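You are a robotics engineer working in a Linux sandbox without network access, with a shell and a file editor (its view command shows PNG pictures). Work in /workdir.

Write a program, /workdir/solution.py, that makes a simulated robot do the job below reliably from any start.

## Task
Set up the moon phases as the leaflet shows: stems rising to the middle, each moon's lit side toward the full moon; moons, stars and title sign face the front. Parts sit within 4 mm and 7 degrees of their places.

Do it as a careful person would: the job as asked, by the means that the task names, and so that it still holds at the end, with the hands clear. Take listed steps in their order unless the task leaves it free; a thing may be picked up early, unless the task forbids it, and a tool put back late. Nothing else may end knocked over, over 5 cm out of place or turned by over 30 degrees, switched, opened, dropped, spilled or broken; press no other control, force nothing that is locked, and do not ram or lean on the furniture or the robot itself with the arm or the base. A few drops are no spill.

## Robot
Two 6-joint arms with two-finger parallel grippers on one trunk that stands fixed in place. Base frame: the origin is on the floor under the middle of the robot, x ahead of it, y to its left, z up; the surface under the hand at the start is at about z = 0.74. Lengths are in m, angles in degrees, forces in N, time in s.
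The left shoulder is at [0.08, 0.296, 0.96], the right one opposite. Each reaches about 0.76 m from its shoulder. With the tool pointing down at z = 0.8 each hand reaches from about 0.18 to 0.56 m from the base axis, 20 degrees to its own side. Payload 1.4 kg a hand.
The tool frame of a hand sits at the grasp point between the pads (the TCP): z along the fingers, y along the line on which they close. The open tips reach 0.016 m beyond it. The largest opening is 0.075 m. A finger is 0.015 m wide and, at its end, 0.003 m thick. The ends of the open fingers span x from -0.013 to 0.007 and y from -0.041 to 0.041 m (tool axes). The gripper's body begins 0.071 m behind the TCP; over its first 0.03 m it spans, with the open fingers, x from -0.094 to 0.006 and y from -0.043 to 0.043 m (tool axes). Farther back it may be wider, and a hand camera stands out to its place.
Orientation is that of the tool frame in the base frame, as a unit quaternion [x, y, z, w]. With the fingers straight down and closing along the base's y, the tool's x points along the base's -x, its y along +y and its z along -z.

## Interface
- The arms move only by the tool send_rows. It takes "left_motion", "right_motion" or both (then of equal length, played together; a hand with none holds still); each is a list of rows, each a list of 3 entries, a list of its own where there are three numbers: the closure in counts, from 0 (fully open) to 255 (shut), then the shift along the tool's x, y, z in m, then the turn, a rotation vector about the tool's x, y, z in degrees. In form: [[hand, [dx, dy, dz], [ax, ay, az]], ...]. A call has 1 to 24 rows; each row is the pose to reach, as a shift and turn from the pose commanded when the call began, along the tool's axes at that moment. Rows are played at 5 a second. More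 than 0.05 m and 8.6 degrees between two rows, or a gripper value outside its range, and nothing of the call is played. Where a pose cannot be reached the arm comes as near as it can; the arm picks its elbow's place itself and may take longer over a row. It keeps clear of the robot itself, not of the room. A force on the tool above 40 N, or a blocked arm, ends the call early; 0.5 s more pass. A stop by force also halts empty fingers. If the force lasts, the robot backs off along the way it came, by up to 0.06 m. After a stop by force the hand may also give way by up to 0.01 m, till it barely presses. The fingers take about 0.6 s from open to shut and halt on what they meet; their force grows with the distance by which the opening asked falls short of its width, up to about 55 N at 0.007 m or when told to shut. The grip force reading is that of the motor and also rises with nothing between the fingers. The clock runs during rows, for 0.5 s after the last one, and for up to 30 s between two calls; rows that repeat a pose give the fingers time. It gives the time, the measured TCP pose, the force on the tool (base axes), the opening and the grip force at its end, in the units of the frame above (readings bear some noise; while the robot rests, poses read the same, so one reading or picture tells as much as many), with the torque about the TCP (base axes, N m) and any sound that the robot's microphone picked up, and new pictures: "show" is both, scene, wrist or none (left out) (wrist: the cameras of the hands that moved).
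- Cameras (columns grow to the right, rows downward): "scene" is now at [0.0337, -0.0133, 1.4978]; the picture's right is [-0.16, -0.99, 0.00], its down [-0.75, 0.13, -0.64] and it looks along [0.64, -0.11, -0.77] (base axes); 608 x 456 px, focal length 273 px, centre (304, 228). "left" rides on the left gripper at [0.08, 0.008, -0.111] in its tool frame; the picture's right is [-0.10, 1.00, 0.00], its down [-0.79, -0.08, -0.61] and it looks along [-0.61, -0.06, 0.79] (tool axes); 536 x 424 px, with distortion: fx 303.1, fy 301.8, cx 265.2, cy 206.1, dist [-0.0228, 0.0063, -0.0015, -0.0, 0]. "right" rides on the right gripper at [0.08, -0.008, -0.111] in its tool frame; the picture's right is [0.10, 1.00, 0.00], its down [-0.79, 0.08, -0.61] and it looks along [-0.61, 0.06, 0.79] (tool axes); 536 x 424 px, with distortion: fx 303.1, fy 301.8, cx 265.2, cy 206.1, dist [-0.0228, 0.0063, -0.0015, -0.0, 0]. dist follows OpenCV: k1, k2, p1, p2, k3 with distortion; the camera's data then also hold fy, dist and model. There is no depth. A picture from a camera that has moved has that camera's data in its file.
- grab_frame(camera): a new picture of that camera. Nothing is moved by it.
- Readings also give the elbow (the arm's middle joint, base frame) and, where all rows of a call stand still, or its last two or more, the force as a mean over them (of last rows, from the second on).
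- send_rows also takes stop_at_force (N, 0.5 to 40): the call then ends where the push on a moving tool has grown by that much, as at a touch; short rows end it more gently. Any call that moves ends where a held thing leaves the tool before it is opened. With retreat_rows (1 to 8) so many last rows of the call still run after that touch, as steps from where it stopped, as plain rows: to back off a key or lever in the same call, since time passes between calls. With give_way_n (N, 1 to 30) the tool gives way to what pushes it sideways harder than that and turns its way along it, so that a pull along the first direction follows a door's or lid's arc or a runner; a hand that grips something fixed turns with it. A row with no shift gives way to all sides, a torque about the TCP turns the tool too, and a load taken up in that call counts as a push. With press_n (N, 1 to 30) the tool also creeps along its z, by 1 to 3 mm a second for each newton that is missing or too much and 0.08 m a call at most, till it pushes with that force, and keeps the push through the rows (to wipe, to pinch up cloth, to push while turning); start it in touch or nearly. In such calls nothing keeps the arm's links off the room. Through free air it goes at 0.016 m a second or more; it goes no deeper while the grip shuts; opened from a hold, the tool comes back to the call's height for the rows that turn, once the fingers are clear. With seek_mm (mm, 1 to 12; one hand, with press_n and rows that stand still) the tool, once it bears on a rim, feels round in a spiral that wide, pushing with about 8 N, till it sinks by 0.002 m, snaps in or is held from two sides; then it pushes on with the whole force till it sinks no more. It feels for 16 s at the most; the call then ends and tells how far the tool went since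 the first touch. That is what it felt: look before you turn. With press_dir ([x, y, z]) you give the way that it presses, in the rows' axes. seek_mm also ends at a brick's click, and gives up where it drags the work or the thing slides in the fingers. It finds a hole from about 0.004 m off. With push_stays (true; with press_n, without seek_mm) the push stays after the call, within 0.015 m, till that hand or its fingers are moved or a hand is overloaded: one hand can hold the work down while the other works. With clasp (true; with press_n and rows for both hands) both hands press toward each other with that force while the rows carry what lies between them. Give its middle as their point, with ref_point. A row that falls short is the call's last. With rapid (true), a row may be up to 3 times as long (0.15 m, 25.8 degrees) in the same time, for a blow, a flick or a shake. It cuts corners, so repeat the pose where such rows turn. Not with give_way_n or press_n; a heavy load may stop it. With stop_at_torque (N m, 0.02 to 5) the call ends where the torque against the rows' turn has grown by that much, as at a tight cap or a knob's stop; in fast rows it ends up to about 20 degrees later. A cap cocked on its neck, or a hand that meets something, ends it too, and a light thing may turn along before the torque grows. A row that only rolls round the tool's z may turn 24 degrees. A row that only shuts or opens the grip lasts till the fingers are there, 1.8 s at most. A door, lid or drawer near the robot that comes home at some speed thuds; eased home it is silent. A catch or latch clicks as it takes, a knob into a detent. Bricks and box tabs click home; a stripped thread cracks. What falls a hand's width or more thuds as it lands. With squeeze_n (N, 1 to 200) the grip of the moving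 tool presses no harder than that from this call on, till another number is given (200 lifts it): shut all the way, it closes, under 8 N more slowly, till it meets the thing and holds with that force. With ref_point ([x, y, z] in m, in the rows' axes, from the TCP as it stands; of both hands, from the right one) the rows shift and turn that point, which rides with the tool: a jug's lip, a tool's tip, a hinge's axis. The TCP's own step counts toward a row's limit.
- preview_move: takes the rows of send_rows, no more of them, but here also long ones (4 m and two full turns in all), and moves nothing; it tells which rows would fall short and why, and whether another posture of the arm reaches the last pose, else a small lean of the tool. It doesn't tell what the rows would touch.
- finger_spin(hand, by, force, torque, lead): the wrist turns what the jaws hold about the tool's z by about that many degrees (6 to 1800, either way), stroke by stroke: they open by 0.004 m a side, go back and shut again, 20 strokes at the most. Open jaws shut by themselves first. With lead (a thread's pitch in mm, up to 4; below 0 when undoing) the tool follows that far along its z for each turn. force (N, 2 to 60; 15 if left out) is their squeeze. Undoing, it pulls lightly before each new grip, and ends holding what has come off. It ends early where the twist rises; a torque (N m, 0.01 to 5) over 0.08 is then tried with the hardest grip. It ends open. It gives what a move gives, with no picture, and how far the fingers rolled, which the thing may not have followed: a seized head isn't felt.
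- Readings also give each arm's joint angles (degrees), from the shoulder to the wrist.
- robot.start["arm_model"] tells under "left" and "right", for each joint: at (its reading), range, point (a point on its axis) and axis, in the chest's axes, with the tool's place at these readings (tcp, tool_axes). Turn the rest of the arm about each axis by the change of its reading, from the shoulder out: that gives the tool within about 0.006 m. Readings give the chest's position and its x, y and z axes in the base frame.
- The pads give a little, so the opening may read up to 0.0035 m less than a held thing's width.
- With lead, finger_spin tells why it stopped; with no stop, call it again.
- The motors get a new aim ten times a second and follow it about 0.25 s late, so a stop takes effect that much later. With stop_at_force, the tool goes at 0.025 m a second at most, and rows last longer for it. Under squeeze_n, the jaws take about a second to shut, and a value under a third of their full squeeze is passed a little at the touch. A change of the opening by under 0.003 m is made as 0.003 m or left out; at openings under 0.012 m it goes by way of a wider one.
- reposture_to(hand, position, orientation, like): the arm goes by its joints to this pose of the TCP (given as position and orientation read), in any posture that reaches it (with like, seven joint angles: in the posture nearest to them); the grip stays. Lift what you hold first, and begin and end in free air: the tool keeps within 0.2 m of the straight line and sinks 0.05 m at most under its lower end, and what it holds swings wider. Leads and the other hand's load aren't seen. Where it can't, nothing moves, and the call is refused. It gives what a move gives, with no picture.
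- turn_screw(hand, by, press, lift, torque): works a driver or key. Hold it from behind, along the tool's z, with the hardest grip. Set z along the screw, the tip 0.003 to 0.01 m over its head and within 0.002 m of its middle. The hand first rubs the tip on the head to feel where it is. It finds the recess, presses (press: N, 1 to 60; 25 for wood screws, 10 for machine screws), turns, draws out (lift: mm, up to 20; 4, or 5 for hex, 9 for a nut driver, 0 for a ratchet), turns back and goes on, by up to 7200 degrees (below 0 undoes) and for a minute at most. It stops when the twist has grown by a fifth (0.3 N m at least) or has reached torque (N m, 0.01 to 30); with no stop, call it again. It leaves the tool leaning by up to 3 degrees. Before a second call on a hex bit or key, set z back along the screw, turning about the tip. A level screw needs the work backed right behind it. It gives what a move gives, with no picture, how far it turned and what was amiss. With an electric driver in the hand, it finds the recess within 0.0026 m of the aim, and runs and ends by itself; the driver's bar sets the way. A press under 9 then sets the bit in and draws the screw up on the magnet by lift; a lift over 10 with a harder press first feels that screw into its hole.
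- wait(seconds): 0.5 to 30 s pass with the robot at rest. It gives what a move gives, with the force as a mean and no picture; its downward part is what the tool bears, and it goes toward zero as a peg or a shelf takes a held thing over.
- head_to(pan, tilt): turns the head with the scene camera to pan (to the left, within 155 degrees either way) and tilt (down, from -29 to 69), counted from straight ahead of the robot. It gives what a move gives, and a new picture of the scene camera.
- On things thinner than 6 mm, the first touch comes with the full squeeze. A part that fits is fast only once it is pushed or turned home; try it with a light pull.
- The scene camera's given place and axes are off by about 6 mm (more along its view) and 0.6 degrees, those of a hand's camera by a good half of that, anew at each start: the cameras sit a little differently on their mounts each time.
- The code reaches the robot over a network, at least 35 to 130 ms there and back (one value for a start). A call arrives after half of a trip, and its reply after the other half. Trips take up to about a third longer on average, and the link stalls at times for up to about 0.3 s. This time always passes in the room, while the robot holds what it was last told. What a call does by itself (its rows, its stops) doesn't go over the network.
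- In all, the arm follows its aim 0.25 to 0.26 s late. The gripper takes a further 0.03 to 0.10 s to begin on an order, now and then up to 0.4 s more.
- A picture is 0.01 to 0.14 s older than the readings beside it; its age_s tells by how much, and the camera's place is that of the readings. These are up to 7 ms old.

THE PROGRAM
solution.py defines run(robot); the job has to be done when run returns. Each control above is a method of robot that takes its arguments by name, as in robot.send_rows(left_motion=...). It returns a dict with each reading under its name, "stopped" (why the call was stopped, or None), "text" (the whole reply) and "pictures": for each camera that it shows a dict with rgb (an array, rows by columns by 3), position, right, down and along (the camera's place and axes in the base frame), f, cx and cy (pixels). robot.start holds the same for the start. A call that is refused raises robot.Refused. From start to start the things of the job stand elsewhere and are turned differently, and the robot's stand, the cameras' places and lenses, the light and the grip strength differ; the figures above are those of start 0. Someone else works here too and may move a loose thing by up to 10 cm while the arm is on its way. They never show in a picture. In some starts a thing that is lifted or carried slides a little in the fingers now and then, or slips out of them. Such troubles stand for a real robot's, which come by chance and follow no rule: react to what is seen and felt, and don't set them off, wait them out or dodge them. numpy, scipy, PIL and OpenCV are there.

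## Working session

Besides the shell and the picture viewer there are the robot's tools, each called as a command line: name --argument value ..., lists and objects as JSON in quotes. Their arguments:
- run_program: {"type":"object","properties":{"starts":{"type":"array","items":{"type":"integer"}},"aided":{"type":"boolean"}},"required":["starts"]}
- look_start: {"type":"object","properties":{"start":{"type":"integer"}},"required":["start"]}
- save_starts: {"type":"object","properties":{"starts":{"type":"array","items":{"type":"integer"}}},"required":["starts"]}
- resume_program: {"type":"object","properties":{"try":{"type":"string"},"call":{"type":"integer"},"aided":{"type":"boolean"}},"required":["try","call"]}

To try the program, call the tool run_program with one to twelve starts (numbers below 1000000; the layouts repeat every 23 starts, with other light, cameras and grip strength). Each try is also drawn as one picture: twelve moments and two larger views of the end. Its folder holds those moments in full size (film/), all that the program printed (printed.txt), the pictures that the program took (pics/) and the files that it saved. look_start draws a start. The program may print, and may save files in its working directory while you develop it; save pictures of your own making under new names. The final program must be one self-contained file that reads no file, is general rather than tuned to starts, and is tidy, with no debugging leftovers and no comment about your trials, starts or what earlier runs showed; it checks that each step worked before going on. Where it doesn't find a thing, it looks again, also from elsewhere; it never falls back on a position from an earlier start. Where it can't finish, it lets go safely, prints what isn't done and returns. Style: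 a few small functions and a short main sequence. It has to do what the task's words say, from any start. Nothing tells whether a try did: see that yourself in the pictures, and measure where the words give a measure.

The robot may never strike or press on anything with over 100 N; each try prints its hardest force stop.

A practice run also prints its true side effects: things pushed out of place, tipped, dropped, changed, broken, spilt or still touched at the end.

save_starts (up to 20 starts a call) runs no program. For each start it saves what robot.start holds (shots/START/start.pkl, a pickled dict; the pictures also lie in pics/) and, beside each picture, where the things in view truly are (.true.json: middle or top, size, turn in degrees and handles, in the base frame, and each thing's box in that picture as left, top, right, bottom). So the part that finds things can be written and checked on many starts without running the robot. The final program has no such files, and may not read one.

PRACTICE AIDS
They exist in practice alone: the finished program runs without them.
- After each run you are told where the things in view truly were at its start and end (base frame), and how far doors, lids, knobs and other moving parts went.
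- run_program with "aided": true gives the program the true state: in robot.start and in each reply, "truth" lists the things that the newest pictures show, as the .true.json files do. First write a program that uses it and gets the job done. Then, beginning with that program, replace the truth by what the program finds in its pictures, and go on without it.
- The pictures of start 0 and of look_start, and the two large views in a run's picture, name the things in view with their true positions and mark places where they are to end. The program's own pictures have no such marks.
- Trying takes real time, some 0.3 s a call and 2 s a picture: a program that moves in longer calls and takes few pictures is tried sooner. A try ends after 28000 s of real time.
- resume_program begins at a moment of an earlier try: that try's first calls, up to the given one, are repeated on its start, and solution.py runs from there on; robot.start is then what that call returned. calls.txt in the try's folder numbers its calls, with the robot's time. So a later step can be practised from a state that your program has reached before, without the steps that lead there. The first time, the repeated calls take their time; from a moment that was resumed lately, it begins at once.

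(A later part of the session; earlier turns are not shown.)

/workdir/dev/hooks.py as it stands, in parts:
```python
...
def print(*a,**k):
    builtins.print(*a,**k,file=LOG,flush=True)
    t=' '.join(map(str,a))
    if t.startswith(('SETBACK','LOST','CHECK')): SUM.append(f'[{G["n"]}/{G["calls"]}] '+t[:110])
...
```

View /workdir/v/a.png

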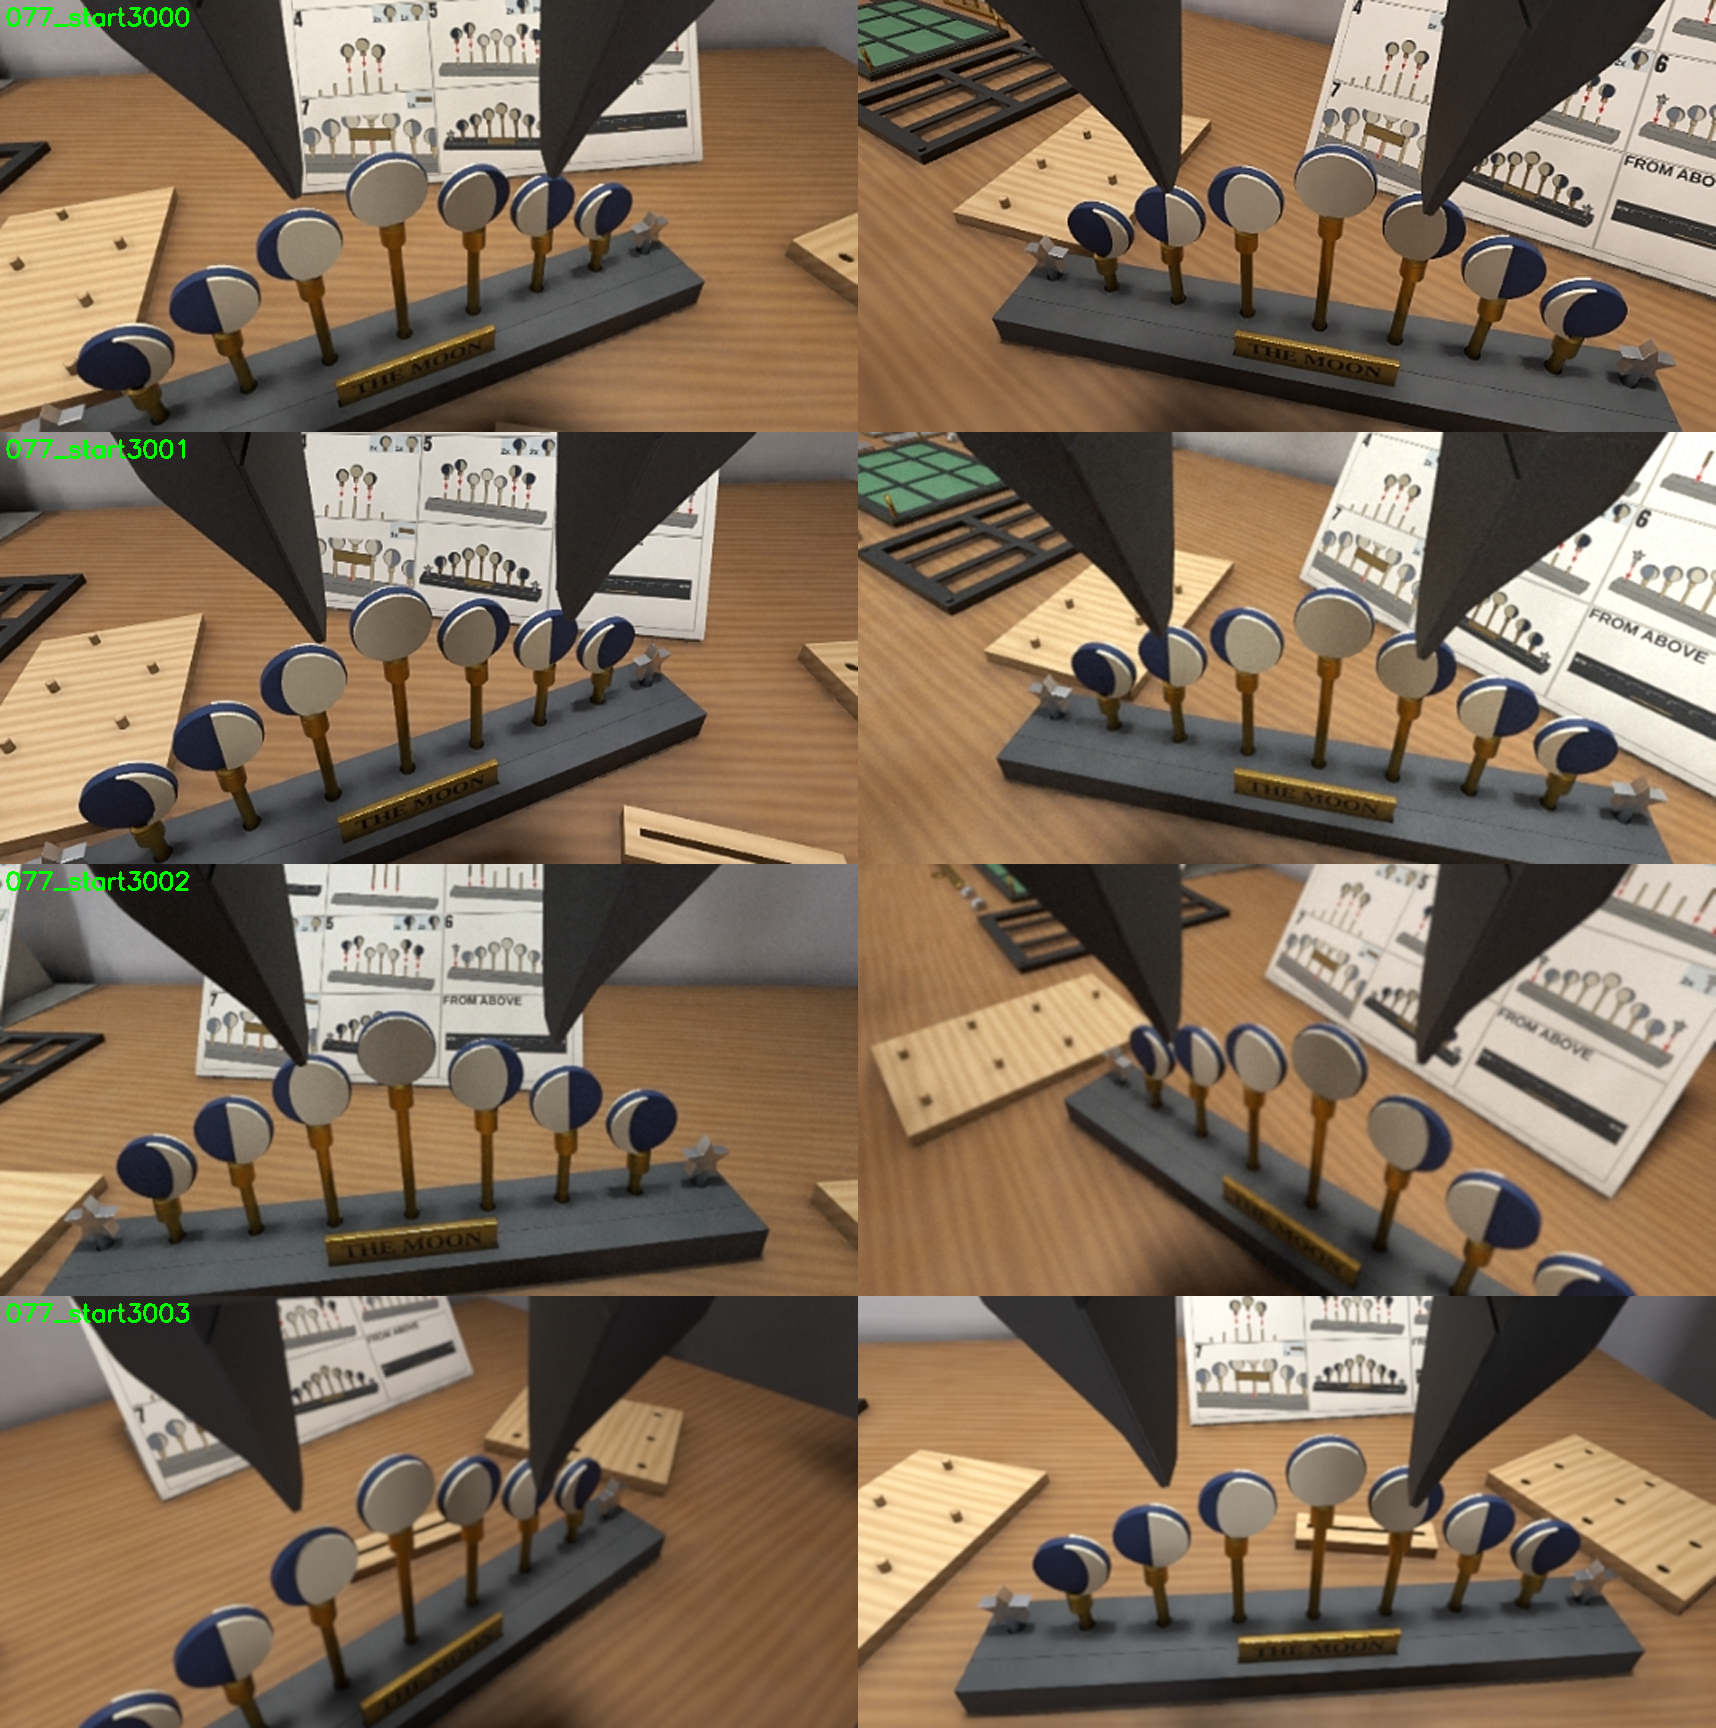

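View /workdir/v/b.png

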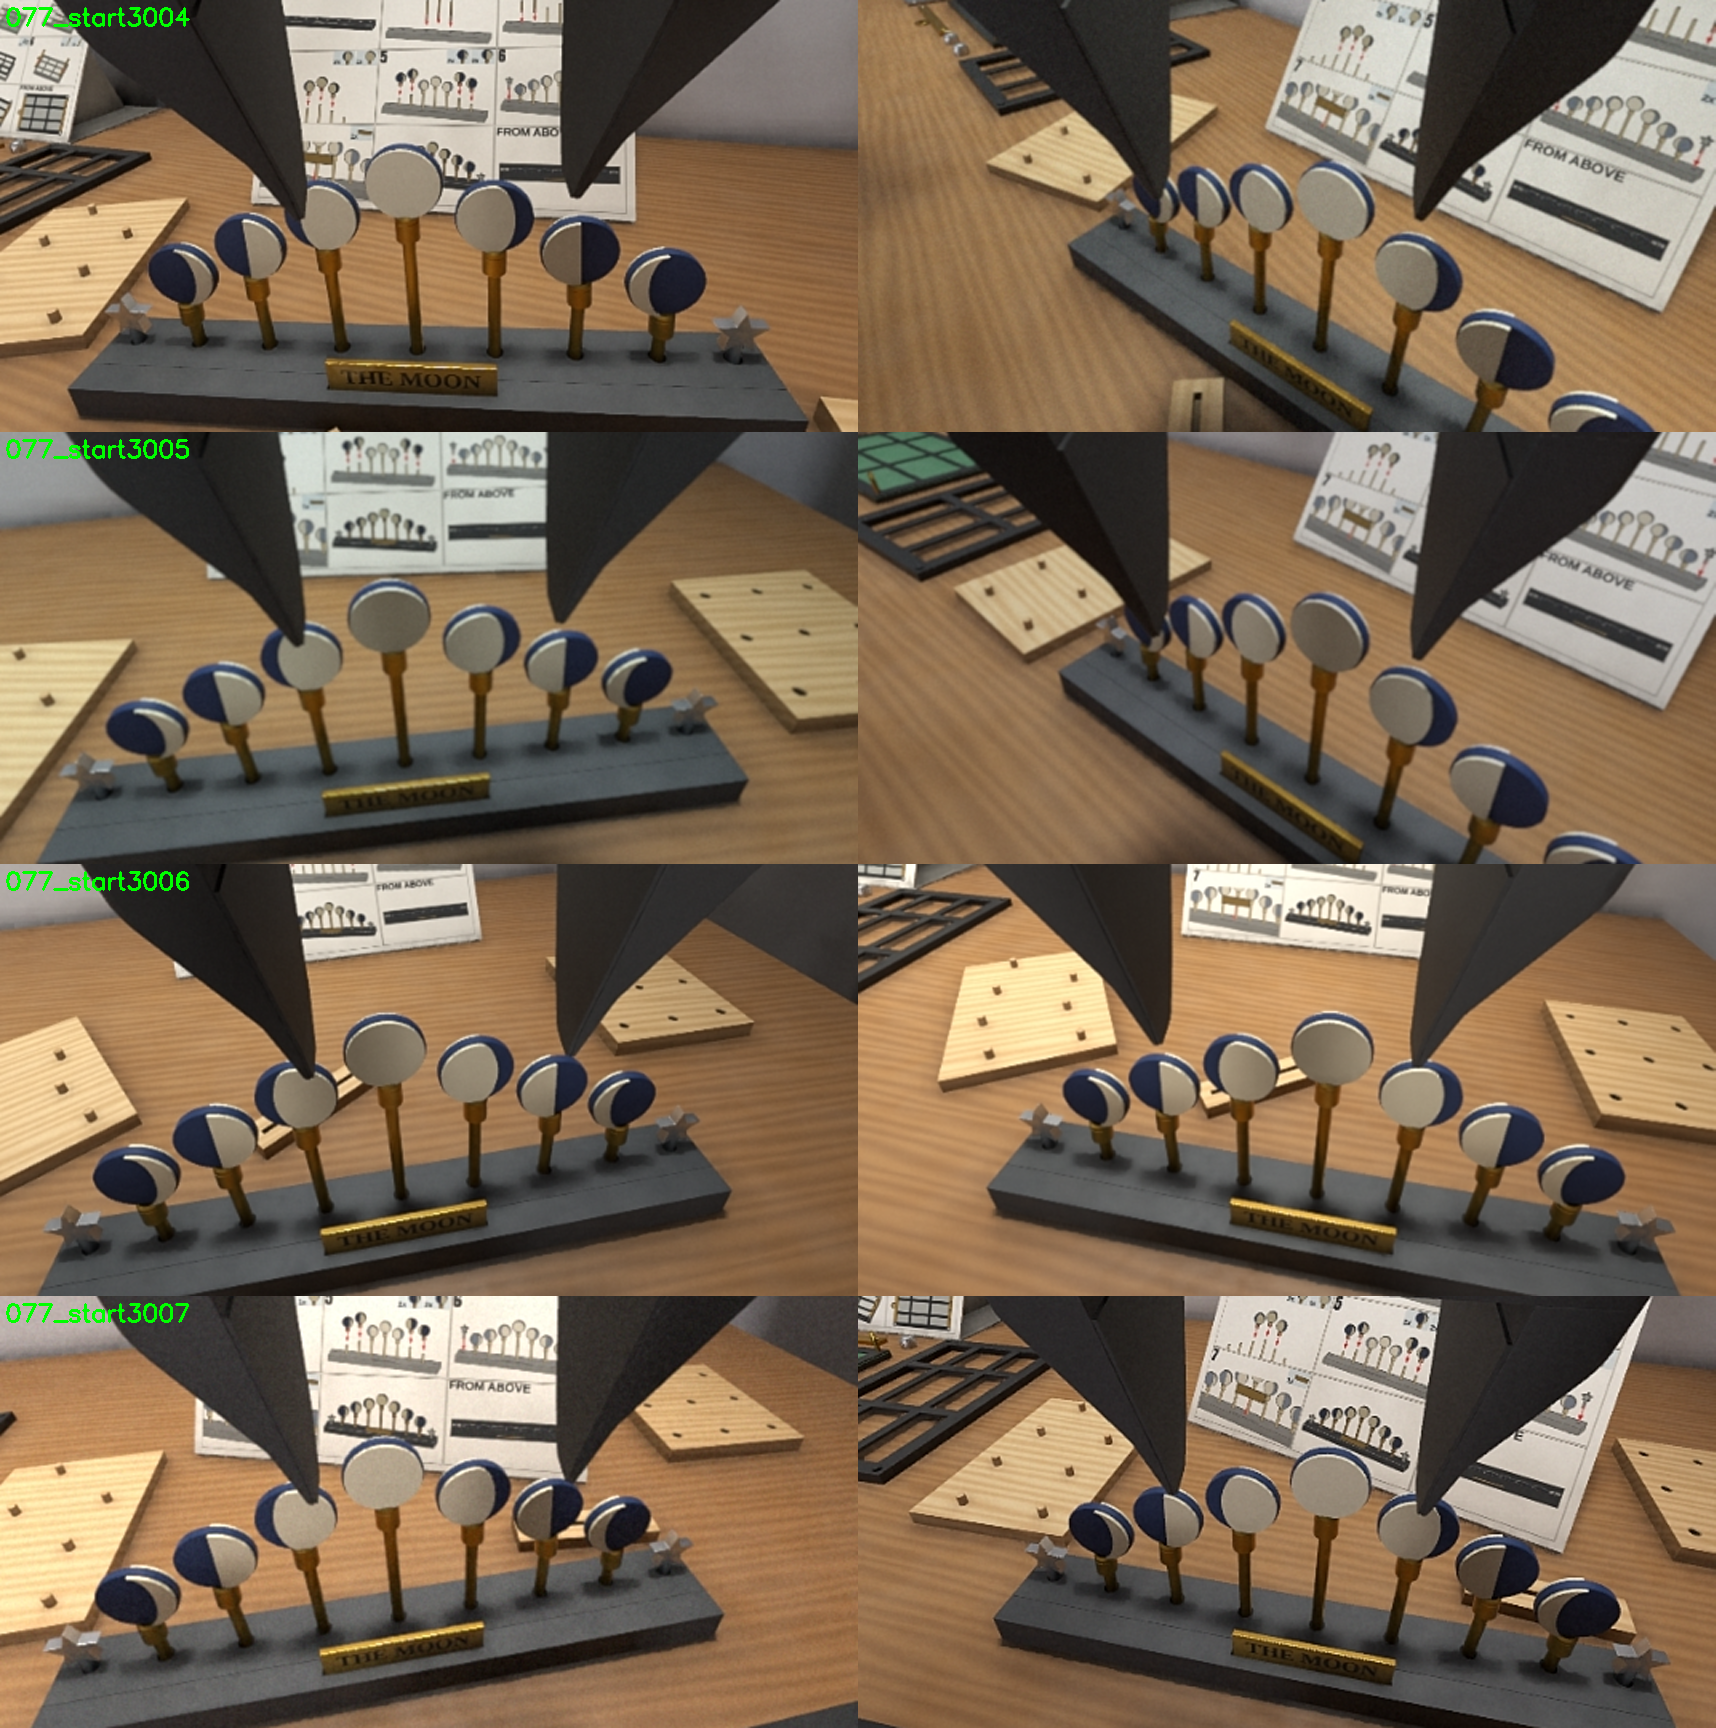

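View /workdir/v/c.png

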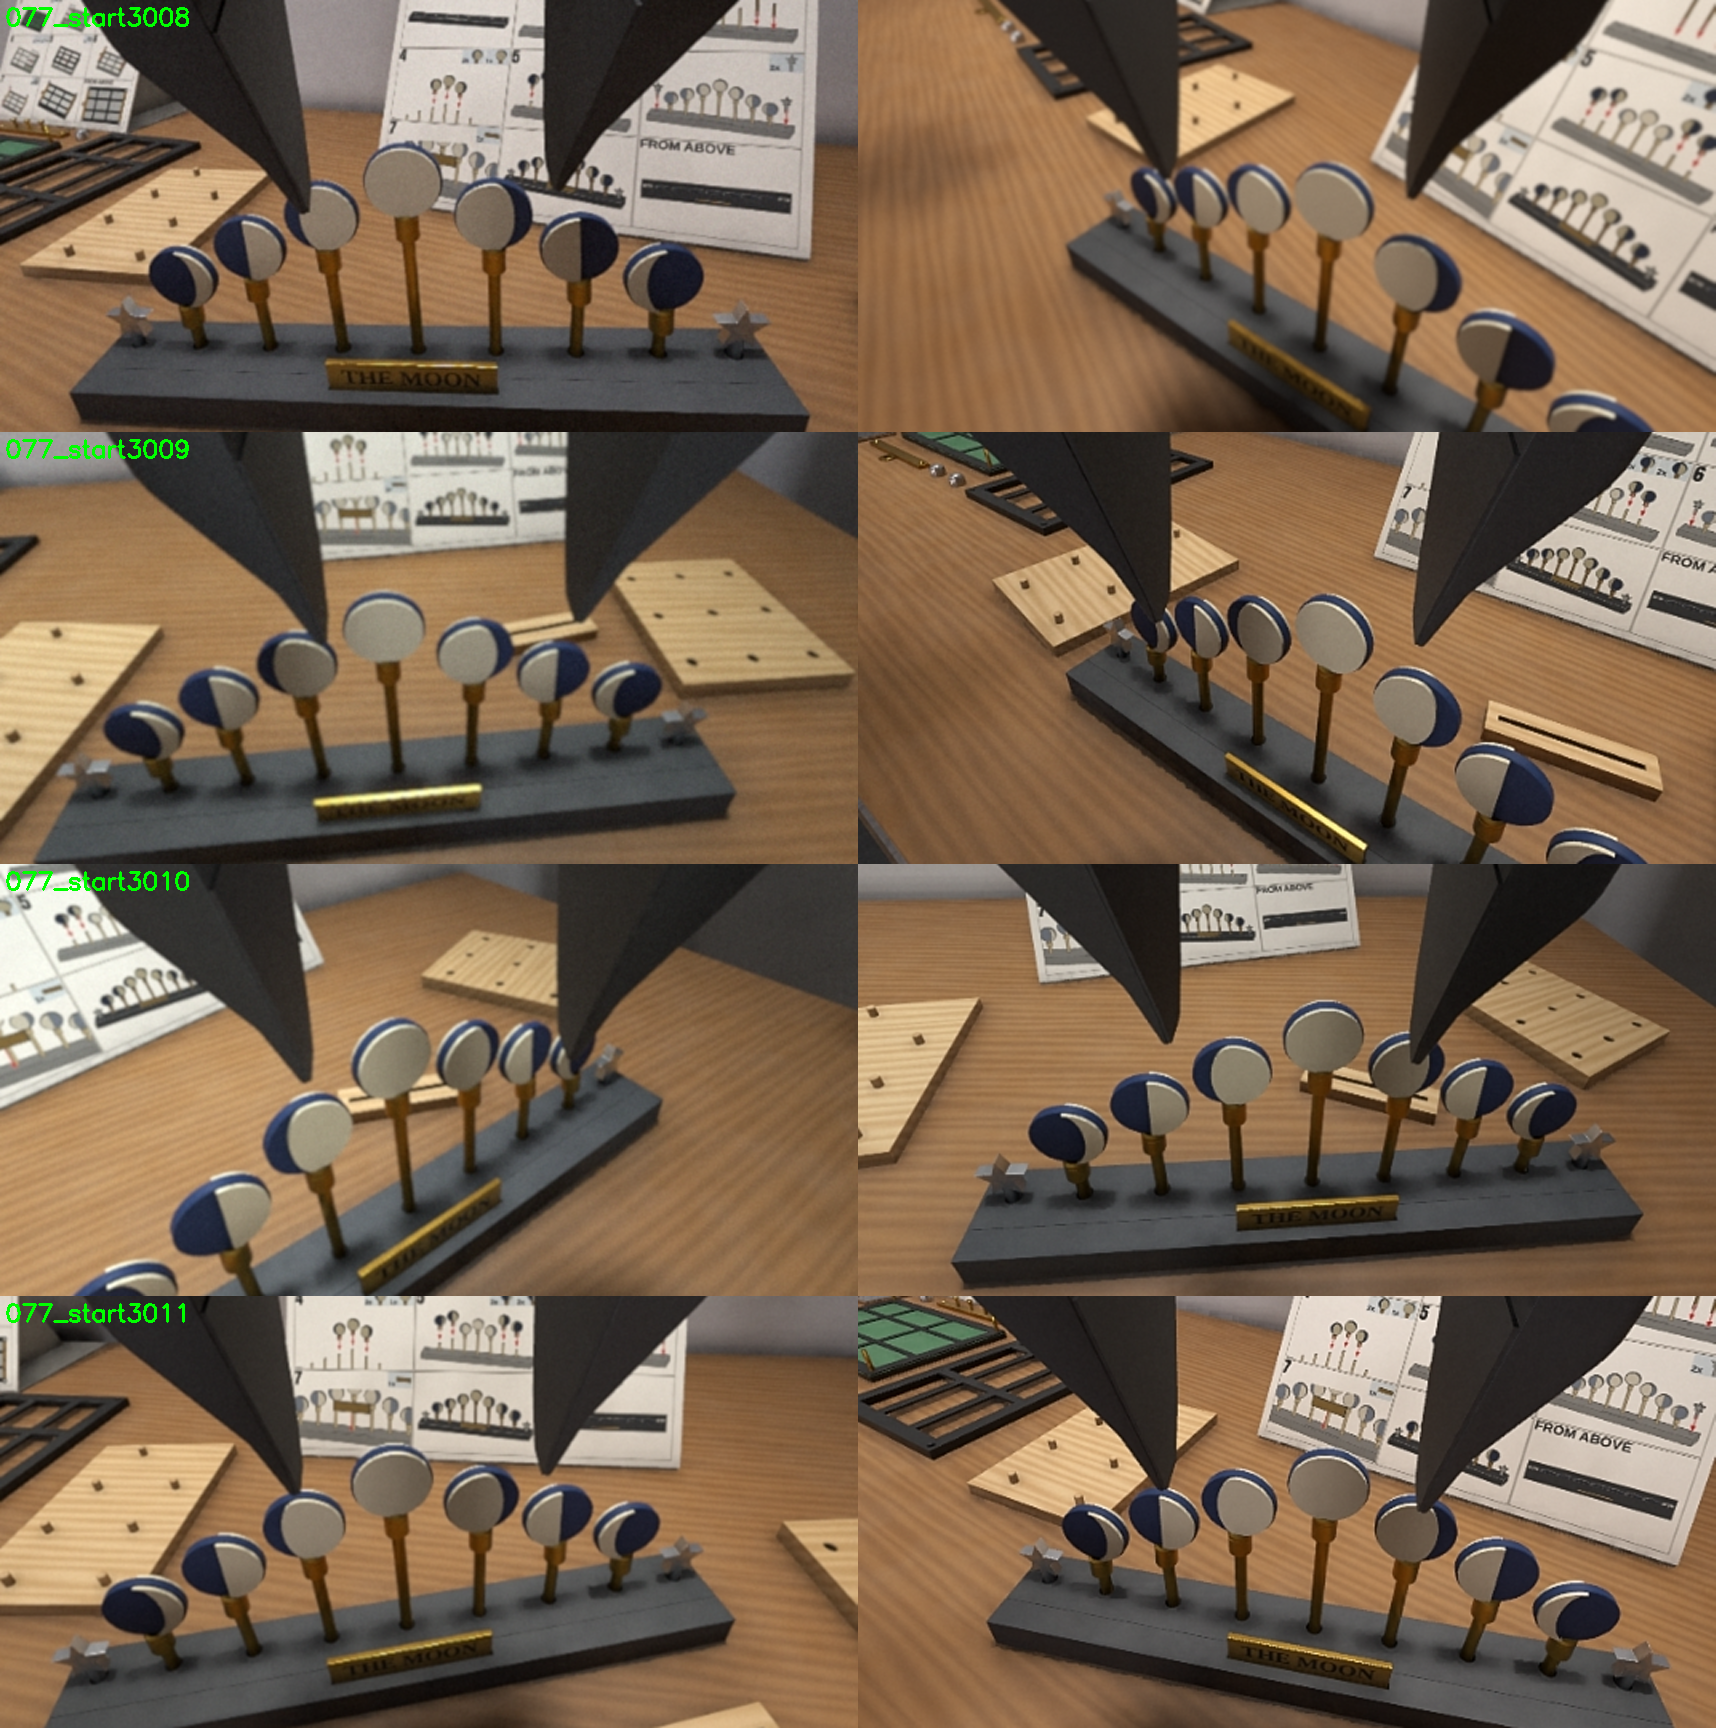

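```bash
cd /workdir && sed -n '/^class Sign/,/^class Kit/p' src/c_things.py; cat src/d_usign.py; sed -n '/^class Kit/,$p' src/c_things.py | head -70; tail -2 runs/077_start3009/calls.txt
```

```text
class Sign(Thing):
    """It goes in leaning to the front, so that the gripper's body clears the moons."""
    lean = 12
    period, depth, middle, size, play = 360, 0.008, 0.014, (0.1, 0.004, 0.028), [0.001, 0.0005, 0.0003, 3, 0.2, 0.5]

    def __init__(self):
        super().__init__("title sign")
        self.points = lattice(span(-0.05, 0.05, 0.005), (-0.002, 0.002), (0, 0.014, 0.028))
        self.solids = [lattice((-0.05, 0.05), (-0.002, 0.002), (0, 0.028))]
        self.cores = [faces_of(lattice((-0.049, 0.049), (-0.0015, 0.0015), (0.001, 0.027)))]
        self.grips = grips(0.004, [0.027], (0, 180), range(0, 31, 5), (-0.02, 0, 0.02))
        self.passing_grips = passing_grips(0.028, (-0.04, 0.04), (90, -90), 0.002, shift(z=0.014) @ turn("y", 90))

    def edges(self, eye, low=0.0):
        edges = box(eye, self.size, 0.003)
        return edges[edges[:, 2] >= low]


HOLE_Y, SLOT_Y, STAND_TOP = 0.010, -0.021, 0.026
STEMS = [(0.116, 0, (0, 1)), (0.094, 0.05, (1, 0)), (0.094, -0.05, (1, 1)), (0.072, 0.1, (-1, 0)),
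         (0.072, -0.1, (-1, 1)), (0.05, 0.15, (0, -1)), (0.05, -0.15, (-1, -1))]
STARS = [(-0.195, (0, 0)), (0.195, (1, -1))]
MOONS = [("full moon", -1), ("gibbous moon", -0.5), ("half moon", 0), ("crescent moon", 0.5)]
# The robot's own plate and shoulders, and the room's door beside the table.
FIXTURES = [lattice((0.11, 0.135, 0.16), span(-0.42, 0.42, 0.015), (0.8, 0.85, 0.9)),
            lattice((0.11, 0.14), span(-0.15, 0.15, 0.015), (0.93, 0.96)),
            *[hole(0.06, y, z, 0.07)[:, :3] for y in (-0.3, 0.3) for z in span(0.92, 1.1, 0.03)],
            lattice(span(0.0, 0.24, 0.03), [-0.53], span(0.75, 1.3, 0.03))]


class Kit:


# ---------------------------------------------------------------- reading the sign

# The thick strokes of the lettering: mm from the sign's left end, at their top and at their foot.
STROKES = [(x, x) for x in (13.7, 21.3, 27.4, 32.8, 54.4, 59.6, 66.8, 71, 78)] + [(46.3, 50.2), (82.5, 89)]
FLIPS = [shift(z=Sign.middle) @ np.diag([x, y, x * y, 1]) @ shift(z=-Sign.middle) for x in (1, -1) for y in (1, -1)]


def legibility(shot, T):
    """How well the lettering of a sign in this pose shows; 0 where its front is turned away or hidden."""
    eye = shot.eye(T @ shift(z=Sign.middle))
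    pixels = shot.pixels(T, lattice(span(-0.044, 0.044, 0.0005), [-0.002], span(0.025, 0.011, 0.001)).reshape(177, 15, 3))
    free = sample(shot.free, pixels)
    if -eye[1] < 0.25 * norm(eye) or free.mean() < 0.5:
        return 0
    ink = sum(np.exp(-((span(9, 91, 0.5)[:, None] - np.linspace(top, foot, 9)) / 1.7) ** 2) for top, foot in STROKES)
    face, strokes = [np.float32(image - cv2.blur(image, (1, 21))) for image in (tones(sample(shot.rgb, pixels))[..., 0], -ink)]
    return cv2.matchTemplate(face.clip(-0.3, 0.3) * free, strokes, cv2.TM_CCOEFF_NORMED).max()


def way_round(views, T, before):
    """The sign's pose with the outline of T: by its lettering, else with its back in view and its ends as they were before."""
    poses = [T @ flip for flip in FLIPS]
    scores = [max(legibility(shot, M) for shot in views) for M in poses]
    print("   legible", np.array(scores))
    if max(scores) > 0.5:
        return poses[np.argmax(scores)]
    return max([M for M in poses if views[-1].eye(M)[1] > 0], key=lambda M: M[:3, 0] @ before[:3, 0])
class Kit:
    """All things and where they are believed to be. A part's place is its goal in the stand's frame."""

    def __init__(self):
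        slot = [line((-0.0505, SLOT_Y + y, STAND_TOP), (0.0505, SLOT_Y + y, STAND_TOP), 0.005) for y in (-0.0023, 0.0023)]
        slot += [line((x, SLOT_Y - 0.001, STAND_TOP), (x, SLOT_Y + 0.001, STAND_TOP), 0.0004) for x in (-0.0505, 0.0505)]
        holes = [hole(x, HOLE_Y, STAND_TOP - 0.0015, 0.0043) for x in [s[1] for s in STEMS] + [s[0] for s in STARS]]
        self.stand = Board("stand", (0.43, 0.064, STAND_TOP), slot + holes)
        self.stem_rack = Board("stem rack", (0.15, 0.185, 0.018), [
            hole(x, y - 0.0025, 0.0172, 0.0046) for x, y in lattice((-0.055, 0, 0.055), (-0.065, 0, 0.065))])
        self.moon_rack = Board("moon rack", (0.15, 0.22, 0.014))
        self.block = Board("slotted block", (0.12, 0.032, 0.014))
        self.leaflet = Thing("leaflet")
        self.boards = [self.stand, self.stem_rack, self.moon_rack, self.block]
        self.stems, self.stars, self.moons, self.sign = [], [], [], Sign()
        for length, x, cell in STEMS:
            self.stems.append(self.racked(Stem(length), x, cell))
            moon = Moon(*MOONS[round(abs(x) / 0.05)])
            moon.stem = self.stems[-1]
            moon.place = moon.stem.place @ upright(0, 0, length - Moon.depth, 180 * (x > 0))
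            self.moons.append(moon)
        self.stars = [self.racked(Star(), x, cell) for x, cell in STARS]
        self.sign.on, self.sign.local = self.block, shift(z=0.006)
        self.sign.place = shift(0, SLOT_Y, STAND_TOP - Sign.depth)
        self.parts = self.stems + self.moons + self.stars + [self.sign]

    def racked(self, part, x, cell):
        part.on, part.local = self.stem_rack, shift(0.055 * cell[0], 0.065 * cell[1] - 0.0025, 0.004)
        part.place = shift(x, HOLE_Y, STAND_TOP - part.depth)
        return part

    def but(self, *parts):
        return [part for part in self.parts if part not in parts]

    def emptied(self, board):
        """Whether all the parts that began on a board have left it."""
        own = [part for part in self.parts if part.seats and part.seats[0][0] is board]
        return bool(own) and all(part.on is not board for part in own)

    def model(self, board):
        """Edge model of a board with the parts that are on it."""
        parts = [p for p in self.parts if p.on is board]
        cores = [(p.local, faces) for p in parts for faces in p.cores]

        def edges(eye):
            found = [moved(p.local, p.edges(put(inv(p.local), eye), board.size[2] - p.local[2, 3] + 0.002)) for p in parts]
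            return unhidden(np.vstack([board.edges(eye)] + found), eye, cores)
        return edges

    def cloud(self, *skip):
        """Points on all that a hand must keep clear of."""
        things = [t for t in self.boards + self.parts + [self.leaflet] if t not in skip and t.known]
        return np.vstack([put(t.pose, t.points) for t in things] + FIXTURES)
1095 1579.5 s preview_move
1096 1583.1 s send_rows
```

```bash
cd /workdir && cat > dev/sol_truth.py <<'EOF'
import numpy as np
def run(robot):
    seen={}
    for cam in ('right','left','scene'):
        for t in robot.grab_frame(camera=cam).get('truth',[]): seen[t['name'],tuple(t['centre'])]=t
    st=[t for t in seen.values() if t['name']=='slate stand'][0]; a=np.radians(st['yaw']); R=np.array([[np.cos(a),np.sin(a),0],[-np.sin(a),np.cos(a),0],[0,0,1]])
    for t in seen.values():
        if any(k in t['name'] for k in ('sign','star')) or t.get('tilt',0)>4:
            print(t['name'],(R@(np.array(t['centre'])-st['centre'])*1000).round(1),'yaw',round(t['yaw']-st['yaw'],1),'tilt',t['tilt'])
EOF
cp dev/sol_truth.py solution.py; grep grab_frame runs/077_start3009/calls.txt | tail -4
```

```text
1083 1562.9 s grab_frame
1086 1566.1 s grab_frame
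1091 1575.0 s grab_frame
1094 1578.4 s grab_frame
```

resume_program --try "077_start3009" --call 1094 --aided true

```text
start 3009: the program ran to its end; ended at 1579 s after 3 calls; force stops 0; side effects: none; picture: runs/078_start3009/film.png
truly, at the start (base frame, m): slate stand middle [0.425, -0.031, 0.753], turned 15.0 degrees; shortest stem middle [0.423, -0.393, 0.769], turned 88.0 degrees; crescent moon middle [0.41, 0.213, 0.783], turned -100.0 degrees; short stem middle [0.49, -0.34, 0.78], turned 88.0 degrees; half moon middle [0.543, 0.262, 0.783], turned 78.0 degrees; tall stem middle [0.551, -0.452, 0.791], turned 88.0 degrees; gibbous moon middle [0.362, 0.291, 0.783], turned -100.0 degrees; tallest stem middle [0.553, -0.397, 0.802], turned 88.0 degrees; full moon middle [0.48, 0.272, 0.783], turned -100.0 degrees; tall stem middle [0.486, -0.45, 0.791], turned 88.0 degrees; gibbous moon middle [0.467, 0.193, 0.783], turned 80.0 degrees; short stem middle [0.555, -0.342, 0.78], turned 88.0 degrees; half moon middle [0.349, 0.213, 0.783], turned 80.0 degrees; shortest stem middle [0.425, -0.338, 0.769], turned 88.0 degrees; crescent moon middle [0.423, 0.291, 0.783], turned -100.0 degrees; star pin middle [0.421, -0.448, 0.772], turned -92.0 degrees
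truly, at the end (base frame, m): slate stand middle [0.334, -0.081, 0.753], turned -91.0 degrees; shortest stem middle [0.343, -0.23, 0.773], turned 80.0 degrees; crescent moon middle [0.343, -0.229, 0.815], turned 88.0 degrees; short stem middle [0.343, -0.181, 0.784], turned 119.0 degrees; half moon middle [0.345, 0.017, 0.837], turned -90.0 degrees; tall stem middle [0.345, -0.031, 0.795], turned 159.0 degrees; gibbous moon middle [0.344, -0.131, 0.858], turned 89.0 degrees; tallest stem middle [0.344, -0.081, 0.806], turned 139.0 degrees; full moon middle [0.344, -0.081, 0.88], turned -91.0 degrees; tall stem middle [0.344, -0.131, 0.795], turned 115.0 degrees; gibbous moon middle [0.345, -0.031, 0.858], turned -90.0 degrees; short stem middle [0.345, 0.019, 0.784], turned 140.0 degrees; half moon middle [0.343, -0.179, 0.837], turned 89.0 degrees; shortest stem middle [0.346, 0.069, 0.773], turned 139.0 degrees; crescent moon middle [0.345, 0.067, 0.815], turned -91.0 degrees; star pin middle [0.343, -0.276, 0.776], turned -90.0 degrees
star pin [194.8  12.4  23. ] yaw 1.0 tilt 0
```

```bash
cd /workdir && cat > dev/sol_truth.py <<'EOF'
import numpy as np
def run(robot):
    seen={}
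    for cam in ('right','left','scene'):
        for t in robot.grab_frame(camera=cam).get('truth',[]): seen[t['name'],tuple(t['centre'])]=t
    for pan,tilt in ((40,50),(50,40),(60,40),(70,45),(-40,50),(-50,40),(-60,40),(-70,45),(-80,45),(-90,45)):
        for t in robot.head_to(pan=pan,tilt=tilt).get('truth',[]): seen[t['name'],tuple(t['centre'])]=t
    st=[t for t in seen.values() if t['name']=='slate stand'][0]; a=np.radians(st['yaw']); R=np.array([[np.cos(a),np.sin(a),0],[-np.sin(a),np.cos(a),0],[0,0,1]])
    for t in seen.values():
        if any(k in t['name'] for k in ('sign','star')) or t.get('tilt',0)>4:
            print(t['name'],(R@(np.array(t['centre'])-st['centre'])*1000).round(1),'yaw',round(t['yaw']-st['yaw'],1),'tilt',t['tilt'])
EOF
cp dev/sol_truth.py solution.py
```

```text
(no output)
```

resume_program --try "077_start3009" --call 1094 --aided true

```text
start 3009: the program ran to its end; ended at 1593 s after 13 calls; force stops 0; side effects: none; picture: runs/079_start3009/film.png
truly, at the start (base frame, m): slate stand middle [0.425, -0.031, 0.753], turned 15.0 degrees; shortest stem middle [0.423, -0.393, 0.769], turned 88.0 degrees; crescent moon middle [0.41, 0.213, 0.783], turned -100.0 degrees; short stem middle [0.49, -0.34, 0.78], turned 88.0 degrees; half moon middle [0.543, 0.262, 0.783], turned 78.0 degrees; tall stem middle [0.551, -0.452, 0.791], turned 88.0 degrees; gibbous moon middle [0.362, 0.291, 0.783], turned -100.0 degrees; tallest stem middle [0.553, -0.397, 0.802], turned 88.0 degrees; full moon middle [0.48, 0.272, 0.783], turned -100.0 degrees; tall stem middle [0.486, -0.45, 0.791], turned 88.0 degrees; gibbous moon middle [0.467, 0.193, 0.783], turned 80.0 degrees; short stem middle [0.555, -0.342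, 0.78], turned 88.0 degrees; half moon middle [0.349, 0.213, 0.783], turned 80.0 degrees; shortest stem middle [0.425, -0.338, 0.769], turned 88.0 degrees; crescent moon middle [0.423, 0.291, 0.783], turned -100.0 degrees; star pin middle [0.421, -0.448, 0.772], turned -92.0 degrees
truly, at the end (base frame, m): slate stand middle [0.334, -0.081, 0.753], turned -91.0 degrees; shortest stem middle [0.343, -0.23, 0.773], turned 80.0 degrees; crescent moon middle [0.343, -0.229, 0.815], turned 88.0 degrees; short stem middle [0.343, -0.181, 0.784], turned 119.0 degrees; half moon middle [0.345, 0.017, 0.837], turned -90.0 degrees; tall stem middle [0.345, -0.031, 0.795], turned 159.0 degrees; gibbous moon middle [0.344, -0.131, 0.858], turned 89.0 degrees; tallest stem middle [0.344, -0.081, 0.806], turned 139.0 degrees; full moon middle [0.344, -0.081, 0.88], turned -91.0 degrees; tall stem middle [0.344, -0.131, 0.795], turned 115.0 degrees; gibbous moon middle [0.345, -0.031, 0.858], turned -90.0 degrees; short stem middle [0.345, 0.019, 0.784], turned 140.0 degrees; half moon middle [0.343, -0.179, 0.837], turned 89.0 degrees; shortest stem middle [0.346, 0.069, 0.773], turned 139.0 degrees; crescent moon middle [0.345, 0.067, 0.815], turned -91.0 degrees; star pin middle [0.343, -0.276, 0.776], turned -90.0 degrees
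star pin [194.8  12.4  23. ] yaw 1.0 tilt 0
```

```bash
cd /workdir && cat > dev/sol_truth.py <<'EOF'
import numpy as np
def run(robot):
    seen={}; counts=[]
    def add(o):
        counts.append(len(o.get('truth',[])))
        for t in o.get('truth',[]): seen.setdefault((t['name'],tuple(np.round(t['centre'],2))),t)
    for cam in ('right','left','scene'): add(robot.grab_frame(camera=cam))
    robot.send_rows(right_motion=[[0,[0,0,-0.03],[0,0,0]]])
    for ay in (8,8,8,8,-32,-8,-8,-8,-8):
        n=int(abs(ay)/8); robot.send_rows(right_motion=[[0,[0,0,0],[0,ay*(k+1)/n,0]] for k in range(n)]); add(robot.grab_frame(camera='right'))
        if any('sign' in k[0] for k in seen): break
    print(counts)
    st=[t for t in seen.values() if t['name']=='slate stand'][0]; a=np.radians(st['yaw']); R=np.array([[np.cos(a),np.sin(a),0],[-np.sin(a),np.cos(a),0],[0,0,1]])
    for t in seen.values():
        if any(k in t['name'] for k in ('sign','star')) or t.get('tilt',0)>4:
            print(t['name'],(R@(np.array(t['centre'])-st['centre'])*1000).round(1),'yaw',round(t['yaw']-st['yaw'],1),'tilt',t['tilt'])
EOF
cp dev/sol_truth.py solution.py
```

```text
(no output)
```

resume_program --try "077_start3009" --call 1094 --aided true

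```text
start 3009: the program ran to its end; ended at 1586 s after 16 calls; force stops 0; side effects: none; picture: runs/080_start3009/film.png
truly, at the start (base frame, m): slate stand middle [0.425, -0.031, 0.753], turned 15.0 degrees; shortest stem middle [0.423, -0.393, 0.769], turned 88.0 degrees; crescent moon middle [0.41, 0.213, 0.783], turned -100.0 degrees; short stem middle [0.49, -0.34, 0.78], turned 88.0 degrees; half moon middle [0.543, 0.262, 0.783], turned 78.0 degrees; tall stem middle [0.551, -0.452, 0.791], turned 88.0 degrees; gibbous moon middle [0.362, 0.291, 0.783], turned -100.0 degrees; tallest stem middle [0.553, -0.397, 0.802], turned 88.0 degrees; full moon middle [0.48, 0.272, 0.783], turned -100.0 degrees; tall stem middle [0.486, -0.45, 0.791], turned 88.0 degrees; gibbous moon middle [0.467, 0.193, 0.783], turned 80.0 degrees; short stem middle [0.555, -0.342, 0.78], turned 88.0 degrees; half moon middle [0.349, 0.213, 0.783], turned 80.0 degrees; shortest stem middle [0.425, -0.338, 0.769], turned 88.0 degrees; crescent moon middle [0.423, 0.291, 0.783], turned -100.0 degrees; star pin middle [0.421, -0.448, 0.772], turned -92.0 degrees
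truly, at the end (base frame, m): slate stand middle [0.334, -0.081, 0.753], turned -91.0 degrees; crescent moon middle [0.343, -0.229, 0.815], turned 88.0 degrees; short stem middle [0.343, -0.181, 0.784], turned 119.0 degrees; half moon middle [0.345, 0.017, 0.837], turned -90.0 degrees; tall stem middle [0.345, -0.031, 0.795], turned 159.0 degrees; gibbous moon middle [0.344, -0.131, 0.858], turned 89.0 degrees; tallest stem middle [0.344, -0.081, 0.806], turned 139.0 degrees; full moon middle [0.344, -0.081, 0.88], turned -91.0 degrees; tall stem middle [0.344, -0.131, 0.795], turned 115.0 degrees; gibbous moon middle [0.345, -0.031, 0.858], turned -90.0 degrees; short stem middle [0.345, 0.019, 0.784], turned 140.0 degrees; half moon middle [0.343, -0.179, 0.837], turned 89.0 degrees; shortest stem middle [0.346, 0.069, 0.773], turned 139.0 degrees; crescent moon middle [0.345, 0.067, 0.815], turned -91.0 degrees; star pin middle [0.343, -0.276, 0.776], turned -90.0 degrees; star pin middle [0.346, 0.114, 0.776], turned 90.0 degrees
[16, 16, 16, 16, 16, 16, 16, 16, 16]
star pin [194.8  12.4  23. ] yaw 1.0 tilt 0
star pin [-195.2    8.6   23. ] yaw 181.0 tilt 0
title sign [  0.4 -22.   19. ] yaw 0.0 tilt 6
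```

```bash
cd /workdir && cp dev/final_v2.py solution.py; for r in runs/0[5-7]*; do f=$r/dbg/log.txt; [ -f $f ] || continue; a=$(grep CHECK $f | grep -o "title sign[^']*"); b=$(grep "final title" $f | tail -1 | cut -d'[' -f3); [ -n "$b" ] && echo "$(basename $r) | $a | $b"; done | tail -70
```

```text
056_start19 | title sign 1.0mm yaw 0 tilt 7 |  0.   0.   0.  -2.2 -0.  -0.2]
057_start19 | title sign 1.4mm yaw 0 tilt 7 |  0.8 -0.  -0.3 -2.8 -0.1 -0.1]
059_start12 | title sign unseen |  0.4 -0.3 -0.8 -4.   0.   0. ]
059_start21 | title sign 1.1mm yaw 0 tilt 6 |  0.4  0.1 -0.6 -3.3 -0.  -0.1]
059_start22 | title sign unseen |  0.1  0.2 -0.3  5.6 -0.1 -0. ]
059_start3 |  | -0.4  0.5 -0.6 -0.2  0.1 -0. ]
060_start12 |  |  0.9  0.3 -1.3 -1.   0.   0.1]
065_start231 | title sign unseen |  0.6 -0.1 -0.3 -2.8 -0.  -0. ]
065_start232 | title sign unseen |  0.2  0.1 -1.  -3.6 -0.  -0.1]
065_start234 | title sign unseen | -0.5 -0.  -1.2 -4.  -0.1 -0. ]
065_start236 | title sign unseen |  0.5 -0.1 -1.1 -3.6  0.1  0.1]
065_start238 | title sign unseen |  0.7  0.1 -0.9 -3.6 -0.  -0.1]
065_start240 | title sign unseen |  0.3 -0.2 -1.8 -4.6  0.   0. ]
067_start237 | title sign 1.0mm yaw 0 tilt 7 |  0.1  0.1 -0.8 -3.3  0.  -0.1]
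067_start242 | title sign unseen | -0.4 -0.3 -0.7 -1.5  0.  -0. ]
067_start243 | title sign 1.3mm yaw 0 tilt 7 |  0.2  0.  -1.3 -3.7 -0.1 -0. ]
067_start245 |  | -0.6  0.6 -1.3  0.1 -0.   0. ]
067_start247 | title sign 1.4mm yaw 0 tilt 7 |  0.7 -0.3 -0.4 -3.2  0.   0. ]
073_start230 | title sign unseen | -0.4  0.  -0.6 -1.1  0.  -0. ]
073_start233 |  |  0.4  0.2 -0.7 -0.8  0.1  0.1]
073_start235 | title sign unseen |  0.4  0.1 -0.8 -0.9  0.   0. ]
073_start239 |  | -0.2  0.3 -0.5 -0.7 -0.1 -0.1]
073_start241 | title sign unseen |  0.2  0.2 -0.8 -0.8 -0.  -0.1]
075_start244 | title sign unseen |  0.   0.1 -1.1 -1.1 -0.1 -0.1]
076_start248 | title sign unseen |  0.3 -0.  -1.4 -4.5 -0.   0. ]
076_start249 |  | -0.4 -0.  -0.9 -1.3  0.  -0.1]
076_start250 |  | -0.2  0.1 -0.4 -0.8 -0.1 -0. ]
076_start251 |  |  0.4 -0.2 -0.7 -1.3 -0.  -0.1]
076_start252 | title sign unseen | -0.2  0.5 -1.3 -0.6 -0.  -0. ]
076_start262 | title sign unseen | -0.3  0.3 -0.7 -0.7 -0.  -0.1]
```

```bash
cd /workdir && grep -n "SETBACK" runs/076_start248/dbg/log.txt; awk '/SETBACK right arm: the title/{f=1} f' runs/076_start248/dbg/log.txt | grep -v "stand q\|TRUE\|merits" | cut -c1-150 | head -70; grep -h "stands" runs/07[36]*/dbg/log.txt | wc -l;  for r in runs/07[36]*; do grep "stands" $r/dbg/log.txt | tail -1; done
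```

```text
914:SETBACK right arm: the title sign has slipped out
SETBACK right arm: the title sign has slipped out
PART 1039 16 title sign
   new spot [300.  -67.5 752. ] 3.6082726
   new spot [ 425. -365.  752.] 2.799899
   new spot [425.  367.5 752. ] 1.9218179
   found title sign 0.8398477251544321 [319.64 -55.32 762.53] 6.392456432792587 spot [300.  -67.5 752. ]
   at rest [317.92 -54.82 760.  ] 0.0
title sign left 0.004 tilt 10 [-0.02  0.    0.03] 0 0.7670451569607407
  [321] l slotted block q 0.80 [ 5.3  3.  -1.9 -0.6  1.6 -0.1]
  [322] l slotted block q 0.79 [ 1.3  1.1  0.3 -0.   0.2 -0.1]
  [322] l grasp [ 3.9 -1.5 31.6  0.1  0.2 -0.5]
  [323] l slotted block q 0.83 [ 0.2  0.5 -0.5 -0.  -0.1  0. ]
  [323] l grasp [ 0.3  1.1 -1.1 -0.1  0.  -0.2]
  [324] l slotted block q 0.82 [-0.2 -0.7  0.5 -0.1 -0.  -0.1]
  [324] l grasp [ 0.8  1.1  0.3  0.1  0.2 -0.2]
   opening 0.0034
  [325] l slotted block q 0.73 [-0.1 -0.2 -0.7 -0.1  0.2 -0.1]
  [325] l in hand [ 0.6 -0.7 -0.7 -1.6 -0.1  0.1]
   place 0
  [328] l hand [0.56 0.79 0.68] 118.0 [-0.1  0.1  0.1  0.  -0.  -0. ]
  [328] l align [  4.4 -12.1  19.    0.2   4.4  -0.3]
  [330] l hand [0.65 0.89 0.6 ] 142.0 [ 0.1 -0.  -0.3 -0.1 -0.2 -0. ]
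  [330] l align [-3.1  0.8  0.5  0.1 -0.1 -0.4]
  [332] l hand [0.69 0.92 0.69] 144.0 [-0.1  0.   0.  -0.   0.  -0. ]
  [332] l align [ 0.2  0.   0.4  0.2 -0.1 -0.4]
  [332] l slot [-0.1  0.7 -2.8 11.9  1.1  0.3]
  [332] l slot [ 0.7 -0.5 -2.2 11.8  3.5  0.7]
  [332] l slot [ 1.2 -0.4 -3.  12.8  2.3  0.9]
  [332] l slot [-0.8  2.2 -3.5 13.4 -1.9  0.6]
  [332] l slot [ 1.5 -0.9 -2.  12.4  1.9  0.9]
  [332] l slot [ 0.6  0.4 -4.1 12.9  0.4  0.6]
  [334] l hand [0.6  0.96 0.69] 88.0 [-0.1  0.1  0.   0.1  0.1 -0. ]
   ends [-50.27   0.35   5.79  49.72   1.14   4.5 ]
  [336] l stands [ 0.9 -0.  -1.5 -3.3  0.   0.1]
   tight way left -0.004 clear 0.001 at 0.0 arms 0.242 gibbous moon in travel
  [340] l final full moon [ -0.2   0.3   0.1  -0.7  -2.7 179. ]
  [340] l final gibbous moon [-0.  -0.1 -0.1 -1.8  0.5  1. ]
  [340] l final gibbous moon [-0.2  0.3  0.1  1.8  3.1  1.5]
  [340] l final half moon [-0.3 -0.4 -0.3 -1.3  2.8  0.6]
  [340] l final half moon [-0.2  0.3  0.1  1.9  3.6 -1.4]
  [340] l final crescent moon [-0.4 -0.4 -0.3  0.7  3.8  1.6]
  [340] l final crescent moon [-0.5  0.3  0.2  1.8  3.3 -2. ]
  [340] l final star [-0.1  0.2  0.2  0.5 -0.2 -0.2]
  [340] l final star [   0.1    0.1    0.2   -1.1    0.4 -178.9]
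  [340] l final title sign [ 0.3 -0.  -1.4 -4.5 -0.   0. ]
        off 1.1219599659257184
   lit full moon 0.0 0.0
   lit gibbous moon 33.784154979385285 -48.69454180985135
   lit gibbous moon 41.48771892138741 -47.7125200990632
   lit half moon 85.35136342703376 -100.25735641134378
   lit half moon 105.65283252418621 -105.2369983994956
   lit crescent moon 166.0840164965233 86.64508049600967
   lit crescent moon 149.2851143942176 78.50625485820292
   sign read True
CHECK ['gibbous moon 2.0mm yaw 4 tilt 3', 'half moon 1.9mm yaw -1 tilt 3', 'half moon 1.7mm yaw 1 tilt 4', 'crescent moon 2.1mm yaw -2 tilt 4', 'cresc
275
  [319] r stands [-0.2 -0.   0.4 -0.2  0.1 -0.2]
  [301] r stands [ 0.2  0.1 -0.2 -0.2  0.1  0.2]
  [303] l stands [ 0.2  0.1 -0.1 -0.  -0.  -0. ]
  [345] l stands [-0.1 -0.4 -0.3 -0.4 -0.   0. ]
  [308] r stands [-0.1  0.2 -0.4  0.  -0.1 -0.3]
  [716] l stands [ 0.6  0.   0.1 -0.1  0.2  0.3]
  [336] l stands [ 0.9 -0.  -1.5 -3.3  0.   0.1]
  [293] r stands [-0.6 -0.  -0.3 -0.6  0.  -0.2]
  [323] r stands [ 0.1  0.   0.1 -0.  -0.1 -0.2]
  [293] r stands [ 0.4 -0.  -0.4 -0.2 -0.1 -0.2]
  [335] l stands [ 1.1 -0.2  0.4 -0.3  0.9  0.6]
  [306] l stands [-0.2 -0.2  0.1 -0.6  0.4  0.5]
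```

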